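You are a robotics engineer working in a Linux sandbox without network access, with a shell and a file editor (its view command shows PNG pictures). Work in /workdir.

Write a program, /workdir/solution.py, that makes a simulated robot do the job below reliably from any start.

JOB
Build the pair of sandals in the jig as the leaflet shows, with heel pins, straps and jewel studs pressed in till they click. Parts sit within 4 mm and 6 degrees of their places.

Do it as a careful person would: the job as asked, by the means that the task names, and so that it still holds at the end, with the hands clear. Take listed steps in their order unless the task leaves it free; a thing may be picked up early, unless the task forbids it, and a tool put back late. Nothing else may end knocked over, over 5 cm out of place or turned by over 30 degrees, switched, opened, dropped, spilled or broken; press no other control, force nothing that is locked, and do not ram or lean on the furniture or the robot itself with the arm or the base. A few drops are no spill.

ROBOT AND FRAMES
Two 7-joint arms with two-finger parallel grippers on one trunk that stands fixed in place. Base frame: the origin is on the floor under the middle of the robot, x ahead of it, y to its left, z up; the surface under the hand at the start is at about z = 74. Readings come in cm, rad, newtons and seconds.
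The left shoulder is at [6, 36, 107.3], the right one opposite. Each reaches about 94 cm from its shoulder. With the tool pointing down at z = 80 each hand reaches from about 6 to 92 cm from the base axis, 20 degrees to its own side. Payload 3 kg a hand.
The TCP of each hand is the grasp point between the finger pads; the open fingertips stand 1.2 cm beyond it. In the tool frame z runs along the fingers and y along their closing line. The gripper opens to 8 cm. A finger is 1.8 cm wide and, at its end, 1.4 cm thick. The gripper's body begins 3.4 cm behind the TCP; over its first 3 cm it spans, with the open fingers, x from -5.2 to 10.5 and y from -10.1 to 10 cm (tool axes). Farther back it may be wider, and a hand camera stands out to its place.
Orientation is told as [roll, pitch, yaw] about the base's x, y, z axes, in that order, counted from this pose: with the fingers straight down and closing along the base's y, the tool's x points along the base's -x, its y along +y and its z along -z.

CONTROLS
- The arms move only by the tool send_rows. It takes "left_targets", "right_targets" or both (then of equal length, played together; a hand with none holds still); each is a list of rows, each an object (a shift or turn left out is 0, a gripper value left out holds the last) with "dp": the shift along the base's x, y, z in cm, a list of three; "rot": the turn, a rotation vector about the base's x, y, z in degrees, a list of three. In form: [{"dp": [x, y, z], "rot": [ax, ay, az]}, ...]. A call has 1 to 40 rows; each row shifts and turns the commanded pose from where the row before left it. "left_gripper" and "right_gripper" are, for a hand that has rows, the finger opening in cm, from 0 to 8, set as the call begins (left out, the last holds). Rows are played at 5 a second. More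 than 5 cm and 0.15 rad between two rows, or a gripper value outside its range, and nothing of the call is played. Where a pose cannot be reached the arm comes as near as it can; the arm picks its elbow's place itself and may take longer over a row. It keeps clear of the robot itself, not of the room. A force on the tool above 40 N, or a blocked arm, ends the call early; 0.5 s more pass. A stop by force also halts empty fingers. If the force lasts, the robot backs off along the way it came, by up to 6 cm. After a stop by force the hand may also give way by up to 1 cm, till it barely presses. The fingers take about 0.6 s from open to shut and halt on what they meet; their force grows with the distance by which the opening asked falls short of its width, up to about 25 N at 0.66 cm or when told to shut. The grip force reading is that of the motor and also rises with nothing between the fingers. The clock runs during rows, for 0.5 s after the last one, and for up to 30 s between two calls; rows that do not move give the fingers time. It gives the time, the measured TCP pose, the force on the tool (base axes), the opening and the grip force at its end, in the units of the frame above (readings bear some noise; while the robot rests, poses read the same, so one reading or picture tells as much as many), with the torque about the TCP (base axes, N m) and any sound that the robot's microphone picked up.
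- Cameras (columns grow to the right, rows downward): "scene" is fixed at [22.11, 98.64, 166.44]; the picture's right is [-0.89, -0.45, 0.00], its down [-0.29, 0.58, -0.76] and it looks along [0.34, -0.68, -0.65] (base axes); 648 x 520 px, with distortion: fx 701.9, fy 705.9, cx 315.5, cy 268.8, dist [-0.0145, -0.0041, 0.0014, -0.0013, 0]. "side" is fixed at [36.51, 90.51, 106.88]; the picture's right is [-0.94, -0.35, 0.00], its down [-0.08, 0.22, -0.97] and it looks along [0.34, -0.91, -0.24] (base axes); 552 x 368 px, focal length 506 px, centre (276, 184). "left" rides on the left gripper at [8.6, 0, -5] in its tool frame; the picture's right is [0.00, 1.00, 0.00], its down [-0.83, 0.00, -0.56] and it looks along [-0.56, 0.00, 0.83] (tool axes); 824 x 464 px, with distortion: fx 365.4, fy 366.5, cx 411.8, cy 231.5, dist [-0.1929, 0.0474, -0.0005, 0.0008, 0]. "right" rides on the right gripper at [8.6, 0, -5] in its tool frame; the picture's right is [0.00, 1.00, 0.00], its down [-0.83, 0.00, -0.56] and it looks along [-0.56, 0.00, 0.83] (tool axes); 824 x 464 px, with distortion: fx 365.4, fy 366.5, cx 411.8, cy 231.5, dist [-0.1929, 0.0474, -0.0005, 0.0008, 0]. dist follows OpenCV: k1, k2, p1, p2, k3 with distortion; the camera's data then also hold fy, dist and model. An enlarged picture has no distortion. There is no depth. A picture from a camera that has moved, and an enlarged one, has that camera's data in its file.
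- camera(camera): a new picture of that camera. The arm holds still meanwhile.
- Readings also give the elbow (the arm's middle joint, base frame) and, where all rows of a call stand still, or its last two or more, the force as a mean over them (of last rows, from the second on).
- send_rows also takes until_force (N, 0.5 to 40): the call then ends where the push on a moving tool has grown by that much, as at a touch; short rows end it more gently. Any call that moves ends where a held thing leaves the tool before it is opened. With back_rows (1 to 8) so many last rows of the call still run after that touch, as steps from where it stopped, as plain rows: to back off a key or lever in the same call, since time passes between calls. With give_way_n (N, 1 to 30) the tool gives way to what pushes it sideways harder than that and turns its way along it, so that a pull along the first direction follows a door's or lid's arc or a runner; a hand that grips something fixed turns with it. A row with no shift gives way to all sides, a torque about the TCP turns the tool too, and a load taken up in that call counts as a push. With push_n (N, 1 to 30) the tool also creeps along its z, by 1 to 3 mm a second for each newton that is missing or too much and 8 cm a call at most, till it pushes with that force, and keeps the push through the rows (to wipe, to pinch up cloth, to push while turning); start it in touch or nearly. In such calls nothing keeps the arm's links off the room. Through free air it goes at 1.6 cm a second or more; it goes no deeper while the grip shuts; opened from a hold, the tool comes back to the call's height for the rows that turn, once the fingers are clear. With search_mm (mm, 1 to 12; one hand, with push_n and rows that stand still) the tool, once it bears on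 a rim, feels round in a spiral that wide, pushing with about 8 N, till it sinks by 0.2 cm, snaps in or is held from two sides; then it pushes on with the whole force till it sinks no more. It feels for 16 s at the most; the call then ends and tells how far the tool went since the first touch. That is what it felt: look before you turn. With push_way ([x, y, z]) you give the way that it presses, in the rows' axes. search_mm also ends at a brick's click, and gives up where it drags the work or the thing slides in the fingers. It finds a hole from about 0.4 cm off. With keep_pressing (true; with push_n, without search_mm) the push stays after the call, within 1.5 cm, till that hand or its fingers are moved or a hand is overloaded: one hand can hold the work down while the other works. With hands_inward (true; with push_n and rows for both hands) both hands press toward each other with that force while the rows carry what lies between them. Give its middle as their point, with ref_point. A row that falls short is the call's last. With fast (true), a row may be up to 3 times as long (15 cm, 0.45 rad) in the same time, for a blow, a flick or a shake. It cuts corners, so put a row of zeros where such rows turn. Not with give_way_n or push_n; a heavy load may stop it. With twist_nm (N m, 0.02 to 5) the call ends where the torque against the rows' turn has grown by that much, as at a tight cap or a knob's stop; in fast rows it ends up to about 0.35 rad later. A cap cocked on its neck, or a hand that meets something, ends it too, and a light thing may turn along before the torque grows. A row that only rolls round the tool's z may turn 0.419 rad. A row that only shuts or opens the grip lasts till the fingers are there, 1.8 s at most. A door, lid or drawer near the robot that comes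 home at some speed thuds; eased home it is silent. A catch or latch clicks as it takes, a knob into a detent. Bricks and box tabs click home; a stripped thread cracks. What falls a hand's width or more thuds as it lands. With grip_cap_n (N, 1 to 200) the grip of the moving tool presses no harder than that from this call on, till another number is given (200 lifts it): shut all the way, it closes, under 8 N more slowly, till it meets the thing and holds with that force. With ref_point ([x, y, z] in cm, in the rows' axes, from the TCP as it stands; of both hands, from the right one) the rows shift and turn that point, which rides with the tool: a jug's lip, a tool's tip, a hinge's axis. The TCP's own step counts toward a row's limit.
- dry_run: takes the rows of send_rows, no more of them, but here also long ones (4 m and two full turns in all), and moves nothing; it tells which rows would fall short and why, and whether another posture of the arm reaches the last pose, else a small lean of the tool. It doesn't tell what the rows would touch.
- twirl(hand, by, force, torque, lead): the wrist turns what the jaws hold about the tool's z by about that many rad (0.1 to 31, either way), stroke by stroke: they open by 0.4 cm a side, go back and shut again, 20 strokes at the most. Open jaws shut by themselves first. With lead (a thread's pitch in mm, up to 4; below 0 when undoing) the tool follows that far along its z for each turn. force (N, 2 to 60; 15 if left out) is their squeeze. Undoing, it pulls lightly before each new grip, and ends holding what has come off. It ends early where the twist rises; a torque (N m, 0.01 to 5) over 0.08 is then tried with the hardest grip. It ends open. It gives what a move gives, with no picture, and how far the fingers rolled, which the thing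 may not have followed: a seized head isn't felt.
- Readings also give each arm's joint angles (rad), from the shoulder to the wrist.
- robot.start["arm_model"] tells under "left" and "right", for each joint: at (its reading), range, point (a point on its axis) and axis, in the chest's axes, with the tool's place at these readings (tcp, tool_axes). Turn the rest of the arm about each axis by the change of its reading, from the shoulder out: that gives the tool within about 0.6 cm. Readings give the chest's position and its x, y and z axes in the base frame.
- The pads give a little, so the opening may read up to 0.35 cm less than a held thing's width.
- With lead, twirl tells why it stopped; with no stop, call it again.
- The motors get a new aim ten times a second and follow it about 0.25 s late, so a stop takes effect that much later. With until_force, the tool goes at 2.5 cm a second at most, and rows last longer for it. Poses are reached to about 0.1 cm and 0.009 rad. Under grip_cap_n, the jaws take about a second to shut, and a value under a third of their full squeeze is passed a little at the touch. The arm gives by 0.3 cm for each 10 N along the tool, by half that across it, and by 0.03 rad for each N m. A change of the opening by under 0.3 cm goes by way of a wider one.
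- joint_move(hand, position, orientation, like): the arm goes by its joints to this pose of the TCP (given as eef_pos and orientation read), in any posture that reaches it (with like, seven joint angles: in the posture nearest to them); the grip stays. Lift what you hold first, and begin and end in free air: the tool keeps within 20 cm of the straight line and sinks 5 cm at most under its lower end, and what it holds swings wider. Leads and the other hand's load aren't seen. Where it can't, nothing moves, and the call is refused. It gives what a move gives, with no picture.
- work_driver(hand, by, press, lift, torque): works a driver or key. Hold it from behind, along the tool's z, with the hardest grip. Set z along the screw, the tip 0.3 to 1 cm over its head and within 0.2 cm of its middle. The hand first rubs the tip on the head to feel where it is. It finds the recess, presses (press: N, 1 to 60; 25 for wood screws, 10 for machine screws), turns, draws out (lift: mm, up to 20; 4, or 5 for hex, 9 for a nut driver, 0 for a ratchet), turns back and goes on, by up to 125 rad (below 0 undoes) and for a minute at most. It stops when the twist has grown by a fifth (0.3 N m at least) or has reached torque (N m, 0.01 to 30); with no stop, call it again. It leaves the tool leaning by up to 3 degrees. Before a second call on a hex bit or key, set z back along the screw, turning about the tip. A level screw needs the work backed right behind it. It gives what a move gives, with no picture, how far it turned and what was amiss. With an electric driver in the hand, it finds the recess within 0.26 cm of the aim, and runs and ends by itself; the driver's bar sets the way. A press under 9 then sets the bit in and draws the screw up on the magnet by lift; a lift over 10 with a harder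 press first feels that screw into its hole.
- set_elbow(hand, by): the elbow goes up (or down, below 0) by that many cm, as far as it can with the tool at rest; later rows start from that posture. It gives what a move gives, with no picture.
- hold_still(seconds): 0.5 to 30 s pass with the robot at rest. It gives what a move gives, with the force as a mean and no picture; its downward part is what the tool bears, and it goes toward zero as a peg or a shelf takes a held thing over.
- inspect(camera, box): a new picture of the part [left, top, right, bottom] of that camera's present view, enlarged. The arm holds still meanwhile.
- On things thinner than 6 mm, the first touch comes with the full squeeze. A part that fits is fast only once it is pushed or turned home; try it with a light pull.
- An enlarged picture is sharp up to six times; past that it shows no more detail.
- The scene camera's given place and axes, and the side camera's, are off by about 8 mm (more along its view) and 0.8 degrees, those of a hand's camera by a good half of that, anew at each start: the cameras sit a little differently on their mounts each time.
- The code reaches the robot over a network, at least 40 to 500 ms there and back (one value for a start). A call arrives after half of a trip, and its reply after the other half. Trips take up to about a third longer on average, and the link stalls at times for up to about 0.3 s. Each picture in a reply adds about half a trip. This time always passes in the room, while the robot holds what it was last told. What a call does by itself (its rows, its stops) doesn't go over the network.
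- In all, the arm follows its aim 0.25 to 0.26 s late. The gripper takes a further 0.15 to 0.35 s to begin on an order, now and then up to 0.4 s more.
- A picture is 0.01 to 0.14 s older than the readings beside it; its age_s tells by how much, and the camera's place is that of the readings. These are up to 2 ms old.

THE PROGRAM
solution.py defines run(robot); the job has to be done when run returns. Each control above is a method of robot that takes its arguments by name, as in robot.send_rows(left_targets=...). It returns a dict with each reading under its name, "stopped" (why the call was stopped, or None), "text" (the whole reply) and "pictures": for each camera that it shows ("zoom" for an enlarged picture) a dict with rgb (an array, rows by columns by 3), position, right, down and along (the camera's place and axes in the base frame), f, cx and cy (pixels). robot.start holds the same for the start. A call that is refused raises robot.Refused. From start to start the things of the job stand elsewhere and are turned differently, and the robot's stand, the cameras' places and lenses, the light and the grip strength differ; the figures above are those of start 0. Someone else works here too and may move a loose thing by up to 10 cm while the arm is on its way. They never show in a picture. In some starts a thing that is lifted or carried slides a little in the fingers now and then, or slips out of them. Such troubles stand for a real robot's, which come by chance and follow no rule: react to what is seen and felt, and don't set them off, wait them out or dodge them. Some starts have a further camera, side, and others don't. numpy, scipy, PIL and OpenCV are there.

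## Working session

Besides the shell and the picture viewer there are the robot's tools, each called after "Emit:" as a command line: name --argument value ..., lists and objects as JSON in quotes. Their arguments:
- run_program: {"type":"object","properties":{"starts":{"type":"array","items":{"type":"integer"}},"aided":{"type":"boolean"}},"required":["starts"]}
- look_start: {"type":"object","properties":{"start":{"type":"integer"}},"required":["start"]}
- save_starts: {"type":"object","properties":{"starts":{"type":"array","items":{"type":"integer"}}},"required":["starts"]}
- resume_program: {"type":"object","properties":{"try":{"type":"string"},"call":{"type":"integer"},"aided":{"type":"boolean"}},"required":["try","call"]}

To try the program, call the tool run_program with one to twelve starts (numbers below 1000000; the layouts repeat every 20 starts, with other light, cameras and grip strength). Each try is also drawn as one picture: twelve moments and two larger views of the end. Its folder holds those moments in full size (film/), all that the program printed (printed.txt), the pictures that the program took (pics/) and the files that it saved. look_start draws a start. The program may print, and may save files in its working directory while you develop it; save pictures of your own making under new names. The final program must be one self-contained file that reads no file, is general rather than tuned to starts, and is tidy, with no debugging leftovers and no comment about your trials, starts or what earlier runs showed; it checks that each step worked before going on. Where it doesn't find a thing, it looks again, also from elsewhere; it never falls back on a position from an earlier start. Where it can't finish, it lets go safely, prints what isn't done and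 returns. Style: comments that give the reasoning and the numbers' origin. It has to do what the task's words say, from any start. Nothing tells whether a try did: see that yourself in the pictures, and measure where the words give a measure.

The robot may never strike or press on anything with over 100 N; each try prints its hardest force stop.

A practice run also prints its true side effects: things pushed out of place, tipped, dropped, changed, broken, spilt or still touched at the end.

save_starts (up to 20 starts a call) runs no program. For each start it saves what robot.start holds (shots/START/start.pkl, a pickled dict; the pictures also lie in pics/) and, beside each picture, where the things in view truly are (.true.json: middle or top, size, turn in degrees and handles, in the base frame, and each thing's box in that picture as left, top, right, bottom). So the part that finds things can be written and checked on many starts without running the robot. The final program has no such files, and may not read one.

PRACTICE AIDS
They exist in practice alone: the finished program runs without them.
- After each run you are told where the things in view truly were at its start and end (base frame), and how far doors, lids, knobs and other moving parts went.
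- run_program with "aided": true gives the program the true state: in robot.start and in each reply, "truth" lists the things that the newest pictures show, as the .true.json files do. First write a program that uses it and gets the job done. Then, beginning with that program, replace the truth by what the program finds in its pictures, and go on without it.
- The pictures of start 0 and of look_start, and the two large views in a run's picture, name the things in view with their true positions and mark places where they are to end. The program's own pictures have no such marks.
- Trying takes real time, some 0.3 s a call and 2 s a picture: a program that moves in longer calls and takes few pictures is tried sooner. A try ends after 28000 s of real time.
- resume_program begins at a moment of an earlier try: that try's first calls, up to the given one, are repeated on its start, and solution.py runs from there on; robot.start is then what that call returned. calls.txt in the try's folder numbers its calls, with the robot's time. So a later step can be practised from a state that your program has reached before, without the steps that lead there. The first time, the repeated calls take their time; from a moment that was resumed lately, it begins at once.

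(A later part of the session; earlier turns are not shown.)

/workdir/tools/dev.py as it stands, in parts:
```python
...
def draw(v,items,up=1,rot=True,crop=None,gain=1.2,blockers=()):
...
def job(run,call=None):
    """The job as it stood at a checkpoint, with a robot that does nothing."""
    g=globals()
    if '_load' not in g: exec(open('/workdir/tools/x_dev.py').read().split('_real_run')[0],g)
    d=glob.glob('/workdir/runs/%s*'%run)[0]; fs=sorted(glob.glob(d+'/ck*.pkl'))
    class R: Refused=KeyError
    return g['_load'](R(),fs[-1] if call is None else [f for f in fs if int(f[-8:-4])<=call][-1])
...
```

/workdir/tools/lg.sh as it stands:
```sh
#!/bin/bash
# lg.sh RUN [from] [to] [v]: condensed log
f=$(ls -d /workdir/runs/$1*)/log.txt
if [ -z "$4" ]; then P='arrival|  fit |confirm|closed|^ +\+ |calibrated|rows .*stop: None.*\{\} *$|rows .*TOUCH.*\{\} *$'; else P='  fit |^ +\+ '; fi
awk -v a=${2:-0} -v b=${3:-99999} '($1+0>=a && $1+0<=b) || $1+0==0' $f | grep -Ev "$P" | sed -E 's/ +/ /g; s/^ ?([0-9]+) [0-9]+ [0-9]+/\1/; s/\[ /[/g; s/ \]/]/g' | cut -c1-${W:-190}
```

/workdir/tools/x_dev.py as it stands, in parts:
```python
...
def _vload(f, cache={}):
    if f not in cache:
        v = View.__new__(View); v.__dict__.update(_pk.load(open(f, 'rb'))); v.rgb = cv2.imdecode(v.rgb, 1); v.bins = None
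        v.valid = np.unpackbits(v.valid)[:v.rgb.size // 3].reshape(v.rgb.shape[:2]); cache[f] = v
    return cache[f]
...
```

```bash
cd /workdir; W=200 tools/lg.sh 032_start142 380 1030 | grep -E "seat|support|PLAN|##|let go" | cut -c1-170 | head -90; cat src/b_models.py | sed -n 1,110p
```

```text
387 let go at [-9.05 44.83 1.04 -0.14 -0.01 90.24]
399 PLAN shank [28.93 37.16 0.85 -89.95 -0.09 138.35] -> shank of the left sandal 5.3 l w0.2/1.2 th85 lean9 yaw-73 c0.3 | r w1.5/2.5 th0 lean0 yaw0 c0.6 HANDOVER [-7. 0. 
434 support [-0.02 5.07 4.86 0.03 -0.39 0.04] part [-0.11 5.13 7.44 -0.8 0.6 -0.99]
439 let go at [-0.02 5.15 5.54 -0.21 -0.1 0.08]
443 seat [0.11 0.26] [-0.05 5.07 5.33 3.12 -0.57 -0.44] wanted [-0.02 5.07 5.2 0. 0. 0.04]
457 seat [0.15 0.04] [0.07 5.03 5.21 -1.38 0.59 -0.05] wanted [-0.02 5.07 5.2 0. 0. 0.04]
457 ## Done: shank of the left sandal
473 PLAN shank [-1.94 -36.54 5.3 15.37 13.21 -134.66] -> shank of the right sandal 3.6 r w1.5/2.5 th8 lean15 yaw42 c1.6 | r w1.5/2.5 th8 lean8 yaw-179 c0.6 
491 support [0.1 -5.15 4.88 0.27 -0.2 0.22] part [0.27 -5.24 7.51 0.31 1. 0.07]
496 let go at [0.07 -5.23 5.73 -0.15 -0.17 0.07]
500 seat [0.04 0.13] [0.07 -5.14 5.3 0.06 -0.16 0.43] wanted [0.1 -5.15 5.2 0. 0. 0.22]
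500 ## Done: shank of the right sandal
502 PLAN left footbed [-0.01 27.6 5.05 -0.06 0.03 0.02] -> left footbed of the left sandal 2.0 l w5.5/6.5 th0 lean0 yaw-179 c0.0 | l w5.5/6.5 th0 lean0 yaw-179 c0.3 
519 support [0.01 5.13 4.81 0.02 -0.34 -0.42] part [-0.28 5.19 7.28 0.06 -0.26 0.29]
524 let go at [0.04 5.09 5.44 0.02 -0.03 -0.64]
528 seat [0.13 0.05] [0.03 5.12 5.39 0.05 -0.18 -0.76] wanted [0.01 5.13 5.4 0. 0. -0.42]
528 ## Done: left footbed of the left sandal
530 PLAN right footbed [-0.02 -27.61 5.04 0.03 0.02 -0.03] -> right footbed of the right sandal 2.0 r w5.5/6.5 th0 lean0 yaw179 c0.0 | r w5.5/6.5 th0 lean0 yaw-179 c0.3 
547 support [0.1 -5.15 4.83 0.26 -0.25 0.22] part [0.2 -5.34 7.11 0.27 -0.44 0.08]
550 let go at [0.09 -5.2 5.56 0.06 0.16 0.04]
554 seat [0.06 0.15] [0.09 -5.14 5.45 0.05 -0.28 0.] wanted [0.1 -5.15 5.4 0. 0. 0.22]
554 ## Done: right footbed of the right sandal
556 PLAN pin [33.51 28.69 1.75 -37.63 73.49 19.64] -> pin of the left sandal 7.4 l w0.4/1.4 th90 lean40 yaw138 c2.6 | r w3.4/4.4 th18 lean18 yaw-165 c0.7 HANDOVER [-7. 0.
590 support [0.15 5.11 5.47 0.11 -0.29 -0.42] part [0.16 5.13 12.47 -0.25 -0.05 34.33]
593 let go at [0.27 5.16 9.08 0.22 -0.04 34.32]
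597 seat [0.29 3.2] [0.4 5.18 9. 0.62 3.39 34.33] wanted [0.14 5.11 5.9 0. 0. -0.42]
613 seat [0.09 0.11] [0.1 5.04 5.98 0.15 -0.94 34.32] wanted [0.14 5.11 5.9 0. 0. -0.42]
613 ## Done: pin of the left sandal
615 PLAN pin [10.33 -20.79 2.11 7.36 78.53 -144.88] -> None 2.6 r w3.4/4.4 th89 lean11 yaw27 c0.1 | r w3.4/4.4 th89 lean18 yaw0 c2.4 
627 ## Setback: the pin slipped out of the right hand
687 ## Done: right footbed of the right sandal
689 PLAN pin [10. -22.21 0.93 179.9 -0.02 174.03] -> pin of the right sandal 4.5 r w0.5/1.5 th180 lean0 yaw-170 c0.0 | l w3.4/4.4 th0 lean0 yaw179 c0.0 HANDOVER [-7. 0. 1
722 support [-0.01 -5.13 5.38 -0.07 -0.05 -0.] part [0.09 -5.01 12.25 -0.27 0.2 104.58]
724 let go at [-0.04 -5.14 9.11 -0.15 0.09 104.7]
728 seat [0.38 3.14] [-0.11 -5.45 8.91 -2.2 -4.12 104.78] wanted [-0.01 -5.13 5.9 0. 0. -0.]
745 seat [0.08 0.02] [0.02 -5.06 5.9 -0.39 0.51 104.7] wanted [-0.01 -5.13 5.9 0. 0. -0.]
745 ## Done: pin of the right sandal
747 PLAN tall strap [-9.03 44.73 1.05 -0.21 0.95 89.96] -> tall strap of the left sandal 0.5 l w6.9/7.9 th0 lean0 yaw-90 c0.4 | l w6.9/7.9 th0 lean0 yaw179 c0.0 
762 support [0.01 5.08 5.39 -0.01 -0.23 -0.4] part [12.04 4.99 4.26 -0.03 -0.33 -0.19]
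765 let go at [11.98 4.9 2.4 0.03 0.11 -0.26]
769 seat [0.1 0.49] [11.98 4.91 2.39 0.02 -0.19 -0.19] wanted [11.93 4.99 1.9 0. 0. -0.4]
789 seat [0.32 0.48] [12.05 4.78 2.37 0.03 -0.3 -1.84] wanted [11.93 4.99 1.9 0. 0. -0.4]
789 ## Setback: the tall strap isn't down in its place
814 seat [0.19 0.57] [12.04 4.89 2.42 0.79 -0.43 -0.8] wanted [11.93 4.99 1.9 0. 0. -0.4]
814 ## Setback: the tall strap isn't down in its place
840 seat [0.24 0.52] [12.02 4.85 2.4 0.27 -0.2 -1.55] wanted [11.93 4.99 1.9 0. 0. -0.4]
840 ## Setback: the tall strap isn't down in its place
868 seat [0.2 0.58] [12.04 4.91 2.41 1.13 -0.35 -0.82] wanted [11.93 4.99 1.9 0. 0. -0.4]
868 ## Setback: the tall strap isn't down in its place
897 seat [0.2 0.48] [12.06 4.87 2.36 -0.25 -0.15 -0.82] wanted [11.93 4.99 1.9 0. 0. -0.4]
897 ## Setback: the tall strap isn't down in its place
906 PLAN tall strap [12.05 4.81 2.45 0.06 -0.07 -0.76] -> tall strap of the left sandal 0.3 l w6.9/7.9 th0 lean0 yaw179 c0.0 | l w6.9/7.9 th0 lean0 yaw179 c0.0 
924 support [0.02 4.98 5.37 -0.04 -0.23 -0.65] part [11.92 4.99 4.26 -0.18 -0.1 -0.72]
927 let go at [11.94 4.77 2.37 -0.2 -0.04 -0.68]
931 seat [0.07 0.47] [11.99 4.82 2.37 0.07 0.04 -0.78] wanted [11.93 4.85 1.9 0. 0. -0.65]
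950 seat [0.18 0.51] [12.04 4.82 2.4 0.07 -0.42 -1.83] wanted [11.93 4.85 1.9 0. 0. -0.65]
950 ## Setback: the tall strap isn't down in its place
975 seat [0.08 0.51] [11.96 4.79 2.4 -0.02 0.26 -0.71] wanted [11.93 4.85 1.9 0. 0. -0.65]
975 ## Setback: the tall strap isn't down in its place
1002 seat [0.14 0.51] [12. 4.76 2.39 0.15 0.19 -0.63] wanted [11.93 4.85 1.9 0. 0. -0.65]
1002 ## Setback: the tall strap isn't down in its place
1028 seat [0.11 0.51] [11.99 4.79 2.4 -0. 0.31 -0.61] wanted [11.93 4.85 1.9 0. 0. -0.65]
1028 ## Setback: the tall strap isn't down in its place


# ---------------------------------------------------------------- colours
# Mean and spread of log(red / green), log(green / blue) and log brightness, sampled from pictures
# of the kit after scaling each picture so that the wood has the mean given here.

COLOURS = {
    "green": ((-0.26, 0.19, 4.6), (0.04, 0.03, 0.3)),
    "jig": ((-0.115, 0.13, 4.75), (0.03, 0.025, 0.25)),
    "wood": ((0.21, 0.42, 4.7), (0.04, 0.055, 0.35)),
    "black": ((0.06, 0.07, 3.8), (0.05, 0.045, 0.27)),
    "beige": ((0.16, 0.23, 5.05), (0.028, 0.035, 0.2)),
    "grey": ((0.055, 0.11, 4.78), (0.05, 0.055, 0.33)),
    "brown": ((0.37, 0.31, 4.15), (0.06, 0.05, 0.3)),
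    "blue": ((-0.48, -0.42, 4.45), (0.18, 0.18, 0.35)),
    "gold": ((0.05, 0.65, 4.15), (0.15, 0.16, 0.4)),
}


# ---------------------------------------------------------------- the kit
# All sizes were measured in enlarged pictures of the kit, to about 0.02 cm. Each part's frame has x
# toward the toe and z up, and its origin on the face that it sits on: on the pin's axis for the
# heel stack, between the tabs for a strap.

def pegs(z, height):
    return [lathe(x, 0, [(0.3, z), (0.3, z + height - 0.37), (0.09, z + height)], 10) for x in (-1.2, 1.2)]


def holes(z, radius=0.34):
    """The rims of the pin's hole and the pegs' holes, on the underside and at this height."""
    return [(ring(circle(x, 0, r), height), normal) for x, r in ((0, 0.29), (-1.2, radius), (1.2, radius))
            for height, normal in ((z, Z), (0, -Z))]


def heel_outline(length, width):
    half = np.array([[-2.3, 0.29], [-2.16, 0.87], [-1.64, 1.42], [-0.88, 1.73], [0, 1.8], [0.88, 1.73], [1.7, 1.36]])
    return np.r_[half * [1, -1], half[::-1]] * [length, width]


# The left sole: x, inner edge, outer edge, underside. The footbed is 0.05 cm narrower on each side.
SOLE = np.array([
    [-2.8, -0.58, 0.58, 0], [-2.5, -1.3, 1.3, 0], [-1.8, -2.09, 2.09, 0], [-0.6, -2.7, 2.7, 0],
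    [1.0, -2.77, 2.77, 0], [2.4, -2.79, 2.8, 0], [3.6, -2.6, 2.85, -0.28], [6.2, -1.92, 3.09, -1.93],
    [9.0, -2.84, 3.56, -3.68], [10.5, -3.5, 3.76, -4], [12.0, -3.9, 3.9, -4], [13.85, -3.89, 3.89, -4],
    [15.95, -3.59, 3.59, -4], [17.75, -3.3, 2.45, -4], [19.0, -3.06, 1.0, -4], [19.65, -2.76, -0.15, -4],
    [19.8, -2.36, -0.85, -4]])
SLOTS = {"tall strap": (11.9, 3.15), "low strap": (15.9, 2.8)}
# Half of each strap's outer face as (y, z), from the foot of a leg to the crown.
ARCH = {"tall strap": np.array([[3.28, 0], [3.47, 1.5], [3.06, 2.9], [2.2, 4.06], [1.04, 4.6]]),
        "low strap": np.array([[2.93, 0], [3.08, 0.92], [2.73, 1.84], [1.93, 2.58], [0.93, 2.88]])}
BAND = {"tall strap": 2.4, "low strap": 1.8}


def arch_height(x):
    return np.interp(x, SOLE[:, 0], SOLE[:, 3])


def plate(side, thickness, inset, marks, colour):
    stations = SOLE + [0, inset, -inset, 0]
    if side < 0:
        stations = stations[:, [0, 2, 1, 3]] * [1, -1, -1, 1]
    slots = [(ring(rectangle(x - 0.75, x + 0.75, s * y - 0.19, s * y + 0.19), thickness - 4), Z)
             for x, y in SLOTS.values() for s in (1, -1)]
    return Shape([slab(stations, thickness)], marks + slots, [colour], step=0.3)


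def sole(side):
    x = np.array([-2.15, 2.4, 3.6, 6.2, 8.55])
    groove = np.c_[x, np.full(5, -0.9), arch_height(x) + 0.6]
    return plate(side, 0.6, 0, [(np.r_[groove, groove[::-1] * [1, -1, 1]], Z)] + holes(0.4), "black")


def strap(name):
    outer = np.r_[ARCH[name], ARCH[name][::-1] * [-1, 1]]
    n = unit(np.diff(outer, axis=0))[:, ::-1] * [-1, 1]
    inner = outer + 0.25 * np.r_[n[:1], (n[1:] + n[:-1]) / (1 + dots(n[1:], n[:-1]))[:, None], n[-1:]]
    w, y = BAND[name] / 2, SLOTS[name][1]
    band = np.array([[[-w, *a], [w, *a], [w, *b], [-w, *b]] for a, b in zip(outer, inner)])
    tab = np.array([ring(rectangle(-a, a, y - b, y + b), z)
                    for a, b, z in ((0.55, 0.04, -0.92), (0.69, 0.125, -0.62), (0.69, 0.125, 0))])
    marks = [(ring(circle(0, 0, 0.27), 4.6), Z)] if name == "tall strap" else []
    return Shape([band, tab] + mirrored([tab]), marks, ["grey", "black", "black"], symmetry=2)


SHAPES = {
    "heel tip": Shape([np.array([ring(heel_outline(1, 1), z) for z in (0, 0.6)])] + pegs(0.6, 1.2),
                      holes(0.6)[:2], ["black"] * 3, step=0.15),
    "heel": Shape([np.array([ring(heel_outline(1, 1), 0), ring(heel_outline(1.055, 1.09), 1.7),
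                             ring(heel_outline(1.18, 1.42), 3.4)])] + pegs(3.4, 1.03),
                  [hole for i, hole in enumerate(holes(3.4)) if i not in (2, 4)], ["grey", "black", "black"]),
    "left sole": sole(1),
    "right sole": sole(-1),
    "shank": Shape([slab([(x, -0.75, 0.75, arch_height(x)) for x in (-1.95, 2.4, 3.6, 6.2, 8.35)], 0.16)],
                   holes(0.16, 0.35), ["grey"], polished=True),
    "left footbed": plate(1, 0.5, 0.05, holes(0.5), "beige"),
    "right footbed": plate(-1, 0.5, 0.05, holes(0.5), "beige"),
    "pin": Shape([lathe(0, 0, [(1.7, 0), (1.66, 0.32), (1.46, 0.42)], 20),
                  lathe(0, 0, [(0.04, -4.73), (0.25, -4.3), (0.25, 0)], 10)],
                 colours=["brown", "grey"], step=0.15, symmetry=ROUND),
    "tall strap": strap("tall strap"),
    "low strap": strap("low strap"),
    "stud": Shape([lathe(0, 0, [(0.99, 0), (1.0, 0.52), (0.88, 0.64)], 20),
                   lathe(0, 0, [(0.8, 0.64), (0.47, 1.03)], 10),
                   lathe(0, 0, [(0.15, -0.58), (0.22, -0.4), (0.22, 0)], 8)],
                  colours=["gold", "blue", "gold"], step=0.12, symmetry=ROUND),
}
KIT = [name for name in SHAPES for _ in range(1 if name.split()[0] in HANDS else 2)]


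# ---------------------------------------------------------------- the bench
```

```bash
cd /workdir/tools; export OMP_NUM_THREADS=1 PYTHONPATH=$PYTHONPATH:/workdir/tools; cat > t11.py <<'E'
from dev import *
import dev
j=job('032_start148',360)
V=[dev._vload('/workdir/runs/032_start148/v%03d.pkl'%n) for n in (94,95,96,123,124,125)]
ims=[cv2.resize(draw(v,[],gain=1.3),(620,350)) for v in V]
cv2.imwrite('/workdir/view/a.png',np.vstack([np.hstack(ims[i:i+2]) for i in (0,2,4)])[...,::-1])
E
python t11.py; cat ../src/d_search.py
```

```text
# ---------------------------------------------------------------- finding loose parts

HUES = ("black", "beige", "grey", "brown", "blue", "gold", "rim", "edge")
SEEN = 0.6      # the least score at which a part counts as seen; wrong readings score about 0.2 to 0.5
CLEAR = 0.76    # from this score on, no look-alike is to be feared
NARROWING = (0.8, 0.5, 0.3, 0.2, 0.12, 0.08)        # cm to each side of an edge in which a fit looks for it


class Ground:
    """Height of the highest thing at each spot of the table, in cells of 0.1 cm."""

    CELL, CORNER, SIZE = 0.1, np.array([-36.0, -72.0]), (920, 1440)
    STEP = np.float32(0.002)        # heights are kept as 16-bit counts of so many cm

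    def __init__(self, solids):
        self.heights, self.widened = np.zeros(self.SIZE, np.int16), {}
        layers = []
        for solid in solids:
            count = 1 if np.allclose(solid[0, :, :2], solid[-1, :, :2], atol=0.3) else 100
            rings = np.linspace(solid[0], solid[-1], count + 1)
            layers += [(upper[0, 2], lower) for lower, upper in zip(rings, rings[1:])]
        for height, outline in sorted(layers, key=lambda layer: layer[0]):
            cv2.fillConvexPoly(self.heights, self.cells(outline)[:, ::-1].astype(np.int32), round(height / self.STEP))

    def bearing(self, parts):
        """This ground with parts lying on it."""
        other = copy.copy(self)
        other.heights, other.widened = self.heights.copy(), {}
        for part in parts:
            cloud = apply(part.at, part.shape.cloud)
            np.maximum.at(other.heights, tuple(self.cells(cloud).T), np.int16(cloud[:, 2] / self.STEP))
        return other

    def cells(self, points):
        return np.clip(((points[..., :2] - self.CORNER) / self.CELL + 0.5).astype(int), 0, np.array(self.SIZE) - 1)

    def at(self, points, within):
        """The greatest height within so many cm of each point, or the least if within is negative."""
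        size = 2 * round(abs(within) / self.CELL) + 1
        if (within > 0, size) not in self.widened:
            disc = cv2.getStructuringElement(cv2.MORPH_ELLIPSE if size < 16 else cv2.MORPH_RECT, (size, size))
            self.widened[within > 0, size] = (cv2.dilate if within > 0 else cv2.erode)(self.heights, disc)
        cells = self.cells(points)
        return self.widened[within > 0, size][cells[..., 0], cells[..., 1]] * self.STEP


def spins(shape, degrees=15):
    """The turns about its own axis after which a part is the same."""
    return [pose(rotation=turn(Z, spin)) for spin in np.arange(0, 360, max(360 / shape.symmetry, degrees))]


def twin(shape, at, like):
    """Of the poses in which a part looks the same, the one nearest to another pose."""
    if shape.symmetry == ROUND:
        return pose(at[:3, 3], align(like[:3, 2], at[:3, 2]) @ like[:3, :3])
    return max((at @ spin for spin in spins(shape)), key=lambda other: np.sum(other[:3, :3] * like[:3, :3]))


def stable(shape, down):
    """A part rests with this way down if tipping it 7 degrees to any side lifts its middle."""
    corners = shape.hull - shape.middle
    tipped = unit(down + 0.12 * ring(circle(0, 0, 1, 8), 0) @ align(Z, down).T)
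    return (corners @ tipped.T).max(axis=0).min() > (corners @ down).max()


def stances(shape):
    """The ways in which a part can rest, as rotations from upright. Upright, as in a rack, comes first."""
    corners, downs = shape.hull - shape.middle, [-Z]
    for down in sorted(ConvexHull(corners).equations[:, :3], key=lambda d: (corners @ d).max()):
        if stable(shape, down):
            if shape.symmetry == ROUND:
                down = np.array([np.hypot(*down[:2]), 0, down[2]])
            twins = [down, down * [-1, -1, 1]][:shape.symmetry]
            if min(angle(other, downs).min() for other in twins) > (12 if shape.radius > 5 else 30):
                downs.append(down)
    return [align(down, -Z) for down in downs]


class Template:
    """What the colour volume should hold round a part in one stance, measured from its anchor.

    Mostly the faces that look upward count: the steep ones of a shiny part mirror the bench. A fringe
    beside the part has to lack its colour, so that it doesn't match inside something larger. Polished
    steel may take on any colour, so there the upper edges count as much, and one of them is the anchor.
    A strap on its side shows its colour only on a thin rim, which is looked for with a halo round it.
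    """

    def __init__(self, shape, stance, count):
        skin = shape.skin @ stance.T
        hues = np.array([HUES.index(c) for c in shape.colours])[shape.skin_solid]
        up = (shape.skin_normal @ stance.T)[:, 2]
        if (up > 0.3).mean() < 0.1 and "grey" in shape.paint:
            hues, up = np.where(hues == HUES.index("grey"), HUES.index("rim"), hues), np.where(up > 0.3, up, -1)
        weight = np.cumsum(np.maximum(up + 0.25, 0) ** 2)
        inner = np.searchsorted(weight, (np.arange(count) + 0.5) / count * weight[-1])
        around = (skin[inner][:, None] + ring(circle(0, 0, 0.9, 6), 0)).reshape(-1, 3)
        outer = np.nonzero(cKDTree(skin[:, :2]).query(around[:, :2])[0] > 0.55)[0]
        outer = outer[np.linspace(0, len(outer) - 1, count // 2).astype(int)]
        points, self.hues = np.r_[skin[inner], around[outer]], np.r_[hues[inner], hues[inner[outer // 6]]]
        self.weights = np.float32([1 / count] * count + [-1 / count] * len(outer))
        self.hue = np.bincount(hues[inner]).argmax()
        if shape.polished:
            upper = shape.edge[shape.sharp & (np.maximum(shape.normal1 @ stance[2], shape.normal2 @ stance[2]) > 0.5)]
            upper = upper[np.linspace(0, len(upper) - 1, count).astype(int)] @ stance.T
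            self.hue = HUES.index("edge")
            points, self.hues = np.r_[points, upper], np.r_[self.hues, [self.hue] * count]
            self.hues[count:count + len(outer)] = self.hue
            self.weights = np.r_[self.weights * np.repeat([0.3, 1], [count, len(outer)]), [0.7 / count] * count]
        own = points[(self.hues == self.hue) & (self.weights > 0)]
        anchor = own[np.linalg.norm(own - own.mean(axis=0), axis=1).argmin()]
        self.points, self.height, self.part = points - anchor, anchor[2] - skin[:, 2].min(), pose(-anchor, stance)


STANCES = {name: stances(shape) for name, shape in SHAPES.items()}
PROPPED = {"shank": [turn(Y, degrees) for degrees in (-32, 14, 28, 180, 142)]}      # it often leans on a rack
TEMPLATES = {name: [(Template(shape, s, 36), Template(shape, s, 140)) for s in STANCES[name] + PROPPED.get(name, [])]
             for name, shape in SHAPES.items()}


class Volume:
    """For each colour and each spot over the table: 1 if all views show that colour there, -1 if all
    show bare bench. Another part's colour counts as 0, for that part may only stand in front, and so
    does whatever the bench or a known part accounts for."""

    CELL, SPARE = 0.35, 12      # spare layers below and above keep a template's points inside

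    def __init__(self, views, low, high, bench, known):
        self.low = np.array([low[0], low[1], -self.SPARE * self.CELL])
        rows, columns = np.ceil((np.array(high) - low) / self.CELL).astype(int)
        heights, ballots = np.arange(0, 8.5, self.CELL), [self.votes(view, bench, known) for view in views]
        self.values = np.zeros((len(HUES), len(heights) + 2 * self.SPARE, rows, columns), np.int8)      # in hundredths
        self.values[:, :self.SPARE - 1] = -100
        for layer, height in enumerate(heights, self.SPARE):
            total = np.zeros((3, rows, columns, 3), np.float32)
            for view, (thirds, tops) in zip(views, ballots):
                lens = np.array([[view.f, 0, view.cx], [0, view.f, view.cy], [0, 0, 3]]) / 3 @ view.pose[:3, :3].T
                plane = lens @ np.c_[Y * self.CELL, X * self.CELL, np.r_[low, height] - view.pose[:3, 3]]
                for sums, third in zip(total, thirds):
                    sums += cv2.warpPerspective(cv2.copyTo(third, np.uint8(tops < height + 0.5)), plane, (columns, rows),
                                                flags=cv2.WARP_INVERSE_MAP | cv2.INTER_LINEAR)
            total = np.concatenate(np.moveaxis(total, -1, 1))
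            self.values[:, layer] = np.rint(100 * total[:-1] / np.maximum(total[-1], 1.5 * 255)).clip(-100, 100)
        # Edges are thin, so they get a halo by which a rough guess can find them.
        self.values[-1] = self.values[-1] // 2 + ndimage.maximum_filter(self.values[-1], (5, 3, 3)) // 2
        self.strides = np.array([columns, 1, rows * columns])

    def votes(self, view, bench, known):
        """For every third pixel the colours' chances and its worth, in three images, and the height of the fixed thing there."""
        scale = 0.8 * view.f / view.pose[2, 3]
        margin = int(0.5 * scale) + 3
        if view.votes is None:
            depths, clutter = view.depths(bench.triangles), view.depths(mesh(bench.clutter))
            rays = view.rays(np.moveaxis(np.indices(depths.shape)[::-1], 0, -1) * 3)
            tops = view.pose[2, 3] + rays[..., 2] / (rays @ view.pose[:3, 2]) * depths
            # A far view is coarse, and the leaflets' drawings have every colour of the kit.
            plain = ~ndimage.binary_dilation((clutter <= depths) & (clutter < 500), iterations=2)
            worth = np.clip(-30 * rays[..., 2] / view.pose[2, 3], 0, 1.2) * (rays[..., 2] < -0.2) * plain * view.valid[::3, ::3]
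            bare = np.float32(view.coat(("green", "jig", "wood")))
            steps = view.steps(scale, self.CELL) * 510 - 255
            steps[view.cover(list(BENCH.corners[np.unique(BENCH.ends[BENCH.sharp], axis=0)]) + MARKINGS, margin) & (steps > -40)] = -40
            rim = 2 * np.float32(cv2.dilate(view.coat(("grey",)), np.ones((int(0.6 * scale) | 1,) * 2))) - 255
            coats = [view.coat((hue,)) - bare for hue in HUES[:-2]] + [rim, steps, np.full_like(bare, 255)]
            view.votes = np.int16(np.stack([cv2.blur(c, (3, 3))[::3, ::3] * worth for c in coats], axis=-1)), np.float32(tops)
        votes = view.votes[0].copy()
        for part in known:
            cover = view.cover([apply(part.at, part.shape.hull)], margin)[::3, ::3]
            if part.shape.paint == ("black",):      # steel that lies on it stands out all the same
                cover &= votes[..., HUES.index("grey")] < 0.4 * votes[..., -1]
            for hue in map(HUES.index, part.shape.paint + ("rim", "edge")):
                votes[cover, hue] = np.minimum(votes[cover, hue], -0.15 * votes[cover, -1])
        return [np.ascontiguousarray(third) for third in np.split(votes, 3, axis=2)], view.votes[1]

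    def cells(self, offsets):
        return np.rint(offsets / self.CELL).astype(np.int32) @ self.strides

    def match(self, template, cells):
        return self.values.take(cells + template.hues * self.values[0].size, mode="clip") @ (template.weights / 100)

    def seeds(self, hue, spacing):
        """The spot that has a colour most clearly, out of each small block that has it at all."""
        layer, row, column = np.nonzero(self.values[hue] > 25)
        spots = (np.c_[row, column, layer] * self.CELL + self.low)[np.argsort(-self.values[hue, layer, row, column], kind="stable")]
        return spots[np.unique(np.floor(spots / spacing) @ [1, 1e3, 1e6], return_index=True)[1]]

    def guesses(self, name, ground, most):
        """Likely poses of a part: every turn of every stance at every spot of its colour, then refined."""
        shape, rough = SHAPES[name], []
        for number, (coarse, fine) in enumerate(TEMPLATES[name]):
            spots = self.seeds(coarse.hue, 1.05 if shape.radius > 8 else 0.7)
            lowest, give = spots[:, 2] - coarse.height, 0.5 + 0.2 * shape.radius
            spots = spots[(lowest > -give) & (lowest < ground.at(spots, min(shape.radius, 6)) + give) & (ground.at(spots, 0) < 11)]
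            span = 360 / shape.symmetry if abs(coarse.part[2, 2]) > 0.99 else 360
            turns = Rotation.from_rotvec(np.outer(np.arange(0, span, min(30, 60 / shape.radius)), Z), degrees=True).as_matrix()
            cells = self.cells(spots - self.low)[:, None]
            scores = np.array([self.match(coarse, cells + self.cells(coarse.points @ t.T)) for t in turns])
            best = [np.unravel_index(flat, scores.shape) for flat in np.argsort(-scores.ravel())[:300]]
            rough += [(scores[t, s], pose(spots[s], turns[t]) @ fine.part, number) for t, s in best if scores[t, s] > 0.1]
        refined = [(*self.refine(shape, TEMPLATES[name][number][1], at), number)
                   for _, at, number in varied(shape, rough, 1.2, 3 * most)]
        return [at for score, at, _ in varied(shape, refined, 0.6, most) if score > 0.2]

    def refine(self, shape, template, at):
        """Climbs to the best match nearby: tries small moves at random and follows the best tenth."""
        at, random = at @ inverse(template.part), np.random.default_rng(0)
        for size in (1, 1, 0.8, 0.6, 0.45, 0.3):
            steps = random.normal(size=(90, 6)) * size * np.r_[0.3, 0.3, 0.3, [min(0.2, 0.9 / shape.radius)] * 3]
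            turns = Rotation.from_rotvec(steps[:, 3:]).as_matrix() @ at[:3, :3]
            points = template.points @ turns.transpose(0, 2, 1) + (at[:3, 3] + steps[:, :3])[:, None]
            scores = self.match(template, self.cells(points - self.low))
            best = np.argsort(-scores)[:8]
            at = twisted(at, steps[best].mean(axis=0), at[:3, 3])
        return scores[best].mean(), at @ template.part


def apart(shape, a, b):
    """How far a part's ends lie apart in two poses (b may be many); turns that look alike don't count."""
    ends = np.c_[shape.centre + np.r_[np.eye(3), -np.eye(3)] * shape.radius * 0.7, np.ones(6)].T
    ends = ends[:, 2::3] if shape.symmetry == ROUND else ends
    twins = [ends, ends * [[-1], [-1], [1], [1]]][:shape.symmetry]
    return np.min([np.linalg.norm(a @ ends - b @ other, axis=-2).mean(axis=-1) for other in twins], axis=0)


def varied(shape, guesses, distance, most):
    """The best of these (score, pose, stance) that lie apart from one another.

    Some places and stances match more easily than others, so each counts less once it has had a turn.
    """
    if not guesses:
        return []
    scores, poses, numbers = (np.array(column) for column in zip(*guesses))
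    middles, kept = (poses @ np.r_[shape.centre, 1])[:, :2], []
    while len(kept) < most and np.isfinite(scores.max()):
        best = scores.argmax()
        kept.append(guesses[best])
        near, alike = np.linalg.norm(middles - middles[best], axis=1) < 1 + shape.radius / 2, numbers == numbers[best]
        scores = np.where(apart(shape, poses[best], poses) > distance, scores - near * (0.05 + 0.06 * alike), -np.inf)
    return kept


def settled(name, at, ground):
    """The pose in which a part would rest on level ground, if it is within 25 degrees of one."""
    shape, down = SHAPES[name], -at[2, :3]
    downs = np.array([-stance[2] @ spin[:3, :3].T for stance in STANCES[name] for spin in spins(shape, 5)])
    nearest = downs[angle(downs, down).argmin()]
    if angle(nearest, down) > 25:
        return None
    middle = apply(at, shape.centre)
    at = pose(middle, align(at[:3, :3] @ nearest, -Z)) @ shifted(at, -middle)
    points = apply(at, shape.points)
    return shifted(at, -Z * np.clip((points[:, 2] - ground.at(points, 0)).min(), -0.6, 0.6))


def painted(shape, at, views, blockers):
    """The share of a part's visible, upward faces that the views show in the part's own colours.

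    Polished steel may show any colour, but where it is black it is only a sole's empty groove.
    """
    shown = weight = 0.0
    some = np.s_[::max(1, len(shape.skin) // 150)]
    normals = shape.skin_normal[some] @ at[:3, :3].T
    points = apply(at, shape.skin[some]) + 0.03 * normals
    for view in views:
        facing = dots(normals, unit(view.pose[:3, 3] - points))
        index = np.nonzero((facing > 0.2) & view.shows(points))[0]
        if len(index):
            index = index[~view.hides(points[index], np.concatenate([apply(at, shape.triangles), *blockers]))]
            worth = facing[index] * np.maximum(normals[index, 2] + 0.25, 0.1) ** 2
            pixels = view.project(points[index])
            shown += worth @ (255 - view.coat(("black",), pixels) if shape.polished else view.coat(shape.paint, pixels)) / 255
            weight += worth.sum()
    return shown / max(weight, 1e-6)


def best_views(shape, at, views, blockers, most):
    """The views that show most of a part, and largest."""
    points = apply(at, shape.skin[::max(1, len(shape.skin) // 24)]) + 0.15 * Z
    worth = []
    for view in views:
        shown = points[view.shows(points)]
        clear = (~view.hides(shown, np.concatenate(blockers))).sum() / len(points) if len(shown) else 0
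        worth.append(clear ** 2 * min(view.f / np.linalg.norm(points[0] - view.pose[:3, 3]), 40) * (clear > 0.3))
    return [views[i] for i in np.argsort(worth)[::-1][:most] if worth[i] > 0]


class Part:
    """One part of the kit where it was last seen, with the share of its outline that was found there."""

    def __init__(self, name, at, score=0, views=()):
        self.name, self.shape, self.at, self.score, self.views = name, SHAPES[name], at, score, list(views)
        self.fitted = self.examined = False
        self.laid = 0           # how often it has been laid aside
        self.checks = 0         # how often it has been checked in a seat since it was put there
        self.failures = []      # the grips that went wrong on it

    def doubt(self):
        """It may have moved, so it is to be looked at again before it is handled."""
        self.score, self.examined = 0, False

    def adopt(self, reading):
        self.name, self.shape, self.at, self.score, self.views = reading.name, reading.shape, reading.at, reading.score, reading.views

    def points(self):
        return apply(self.at, self.shape.points)

    def triangles(self):
        return apply(self.at, self.shape.triangles)

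    def centre(self):
        return apply(self.at, self.shape.centre)

    def overlaps(self, other):
        """Whether one of the two takes up room of the other, as two readings of one thing do."""
        far = np.linalg.norm(self.centre() - other.centre()) > self.shape.radius + other.shape.radius
        if far or set(self.shape.paint).isdisjoint(other.shape.paint):
            return False
        a, b = self.points(), other.points()
        return max((cKDTree(a).query(b)[0] < 0.3).mean(), (cKDTree(b).query(a)[0] < 0.3).mean()) > 0.17


def look_alikes(part, wanted):
    """Other readings of the same blob: the part turned end for end or over, and its sister part."""
    sisters = {"left": "right", "right": "left", "tall": "low", "low": "tall"}
    first, *rest = part.name.split()
    names = {part.name, " ".join([sisters.get(first, first)] + rest)}
    slope = turn(Y, np.degrees(np.arctan(-np.polyfit(*part.shape.skin[:, ::2].T, 1)[0])) * (part.shape.radius > 5))
    half_turns = [np.eye(3)] + [turn(axis, 180) for axis in slope.T][:1 if part.shape.symmetry > 1 else 3]
    slides = (0, -1.2, 1.2) if part.shape.polished else (0,)        # its long, straight edges fit at any of these
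    if part.shape.radius < 1.5:        # all but a ball, so any stance may be the true one
        return [(part.name, pose(part.centre(), turn(Z, heading) @ stance) @ pose(-part.shape.centre))
                for stance in STANCES[part.name] for heading in range(0, 360, 360 if abs(stance[2, 2]) > 0.99 else 60)]
    return [(name, part.at @ pose(part.shape.middle + slide * slope[:, 0], half) @ pose(-SHAPES[name].middle))
            for name in sorted(names & set(wanted)) for half in half_turns for slide in slides]


class Bench:
    """What is known of the work place, in the bench's frame."""

    def __init__(self):
        self.parts, self.phantoms = [], []      # phantoms: finds that a closer look didn't bear out
        self.put_up(leaflet(-25, 25))

    def put_up(self, stand):
        self.clutter = CLUTTER + [stand]
        self.triangles, self.bare = mesh(JIG + WOOD + self.clutter), Ground(JIG + STEEL + WOOD + self.clutter)
        self.solid = Ground(JIG + BOARDS + RESTS + self.clutter)        # less the holders, whose holes a part may stand in

    def find_leaflet(self, views):
        """The leaflet behind the jig isn't fixed to the racks; till it is found it is taken to be wider."""
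        known = slack((0.7, 0.7, 0.01), (0.01, 0.01, 2))
        at, score, _ = max((fit(LEAFLET, pose((0, y, 0)), views, NARROWING[:5], known, [mesh(WOOD)])
                            for y in np.arange(-4.8, 5, 1.2)), key=lambda found: found[1])
        if score > 0.4:        # where it really stands it scores 0.6 to 0.8
            self.put_up(apply(at, leaflet(-21.3, 21.3, 0.4)))

    def missing(self):
        return list((collections.Counter(KIT) - collections.Counter(part.name for part in self.parts)).elements())

    def others(self, *parts):
        return [p for p in self.parts if p not in parts]

    def blockers(self, parts, near):
        """Triangles of the fixed things, and of those parts that are close enough to hide this point.

        The parts are taken as 0.15 cm lower, so that a sole doesn't hide what lies in its groove.
        """
        return [self.triangles] + [p.triangles() - 0.15 * Z for p in parts if np.linalg.norm(p.centre() - near) < p.shape.radius + 12]

    def judge(self, name, at, views, others, ground, tilt=15):
        """Fits a guess to the pictures. It scores less if it has the wrong colour, floats or sinks in."""
        shape = SHAPES[name]
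        blockers = self.blockers(others, apply(at, shape.centre))
        views = best_views(shape, at, views, blockers, 4)
        if len(views) < 2:
            return Part(name, at, 0, views)
        at, edges, visible = fit(shape, at, views, NARROWING, slack(0.6, (tilt, tilt, 15)), blockers)
        points = apply(at, shape.points)
        floats, sinks = (points[:, 2] - ground.at(points, 0.3)).min(), (self.solid.at(points, -0.5) - points[:, 2]).max()
        rests = np.interp(max(floats, sinks), [0.25, 1], [1, 0.5])
        colour = np.interp(painted(shape, at, views, blockers), [0.2, 0.55], [0.5, 1])
        return Part(name, at, edges * rests * colour * np.interp(visible, [0.2, 0.6], [0.6, 1]), views)

    def best_reading(self, find, readings, views, others, ground):
        """Tries other readings of a find; one that rests on level ground is the likelier."""
        scored = [(find.score, find)]
        for name, at in readings:
            level = settled(name, at, ground)
            tries = [(0.04, level, 0.3)] * (level is not None) + [(0, at, 15)] * bool(level is None or SHAPES[name].radius > 4)
            for bonus, start, tilt in tries:
                part = self.judge(name, start, views, others, ground, tilt)
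                scored.append((part.score + bonus, part))
        return max(scored, key=lambda reading: reading[0])[1]

    def read_again(self, part, views, thorough=False):
        """A new reading of a known part; a thorough one also weighs its look-alikes."""
        others = self.others(part)
        ground, names = self.bare.bearing(others), self.missing() + [part.name]
        find = self.judge(part.name, part.at, views, others, ground)
        readings = look_alikes(find, names) if thorough else [(find.name, find.at)]
        return self.best_reading(find, readings, views, others, ground)

    def search(self, views, low, high):
        """Adds the missing parts that lie between two corners, the clearest first, and returns the doubtful finds.

        What is found is taken out of the colour volume, so that fainter things stand out in the next pass.
        """
        def new(find):
            return find.name in self.missing() and not any(map(find.overlaps, self.parts)) and not any(
                p.name == find.name and apart(p.shape, p.at, find.at) < 1 for p in self.phantoms)

        explained, finds, low = None, [], np.maximum(low, (TABLE_EDGE, -np.inf))
        for needed, most in ((CLEAR, 2), (0.68, 5), (SEEN, 12)):
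            wanted = self.missing()
            if wanted and explained != len(self.parts):
                explained, volume = len(self.parts), Volume(views, low, high, self, self.parts)
                ground = self.bare.bearing(self.parts)
            finds = [self.judge(name, at, views, self.parts, ground) for name in sorted(set(wanted))
                     for at in volume.guesses(name, ground, most + wanted.count(name))]
            finds.sort(key=lambda p: -p.score)
            for find in finds:
                if find.score > needed - 0.22 and new(find):
                    best = self.best_reading(find, look_alikes(find, self.missing()), views, self.parts, ground)
                    if best.score > needed and new(best):
                        self.parts.append(best)
        return list(filter(new, finds))
```

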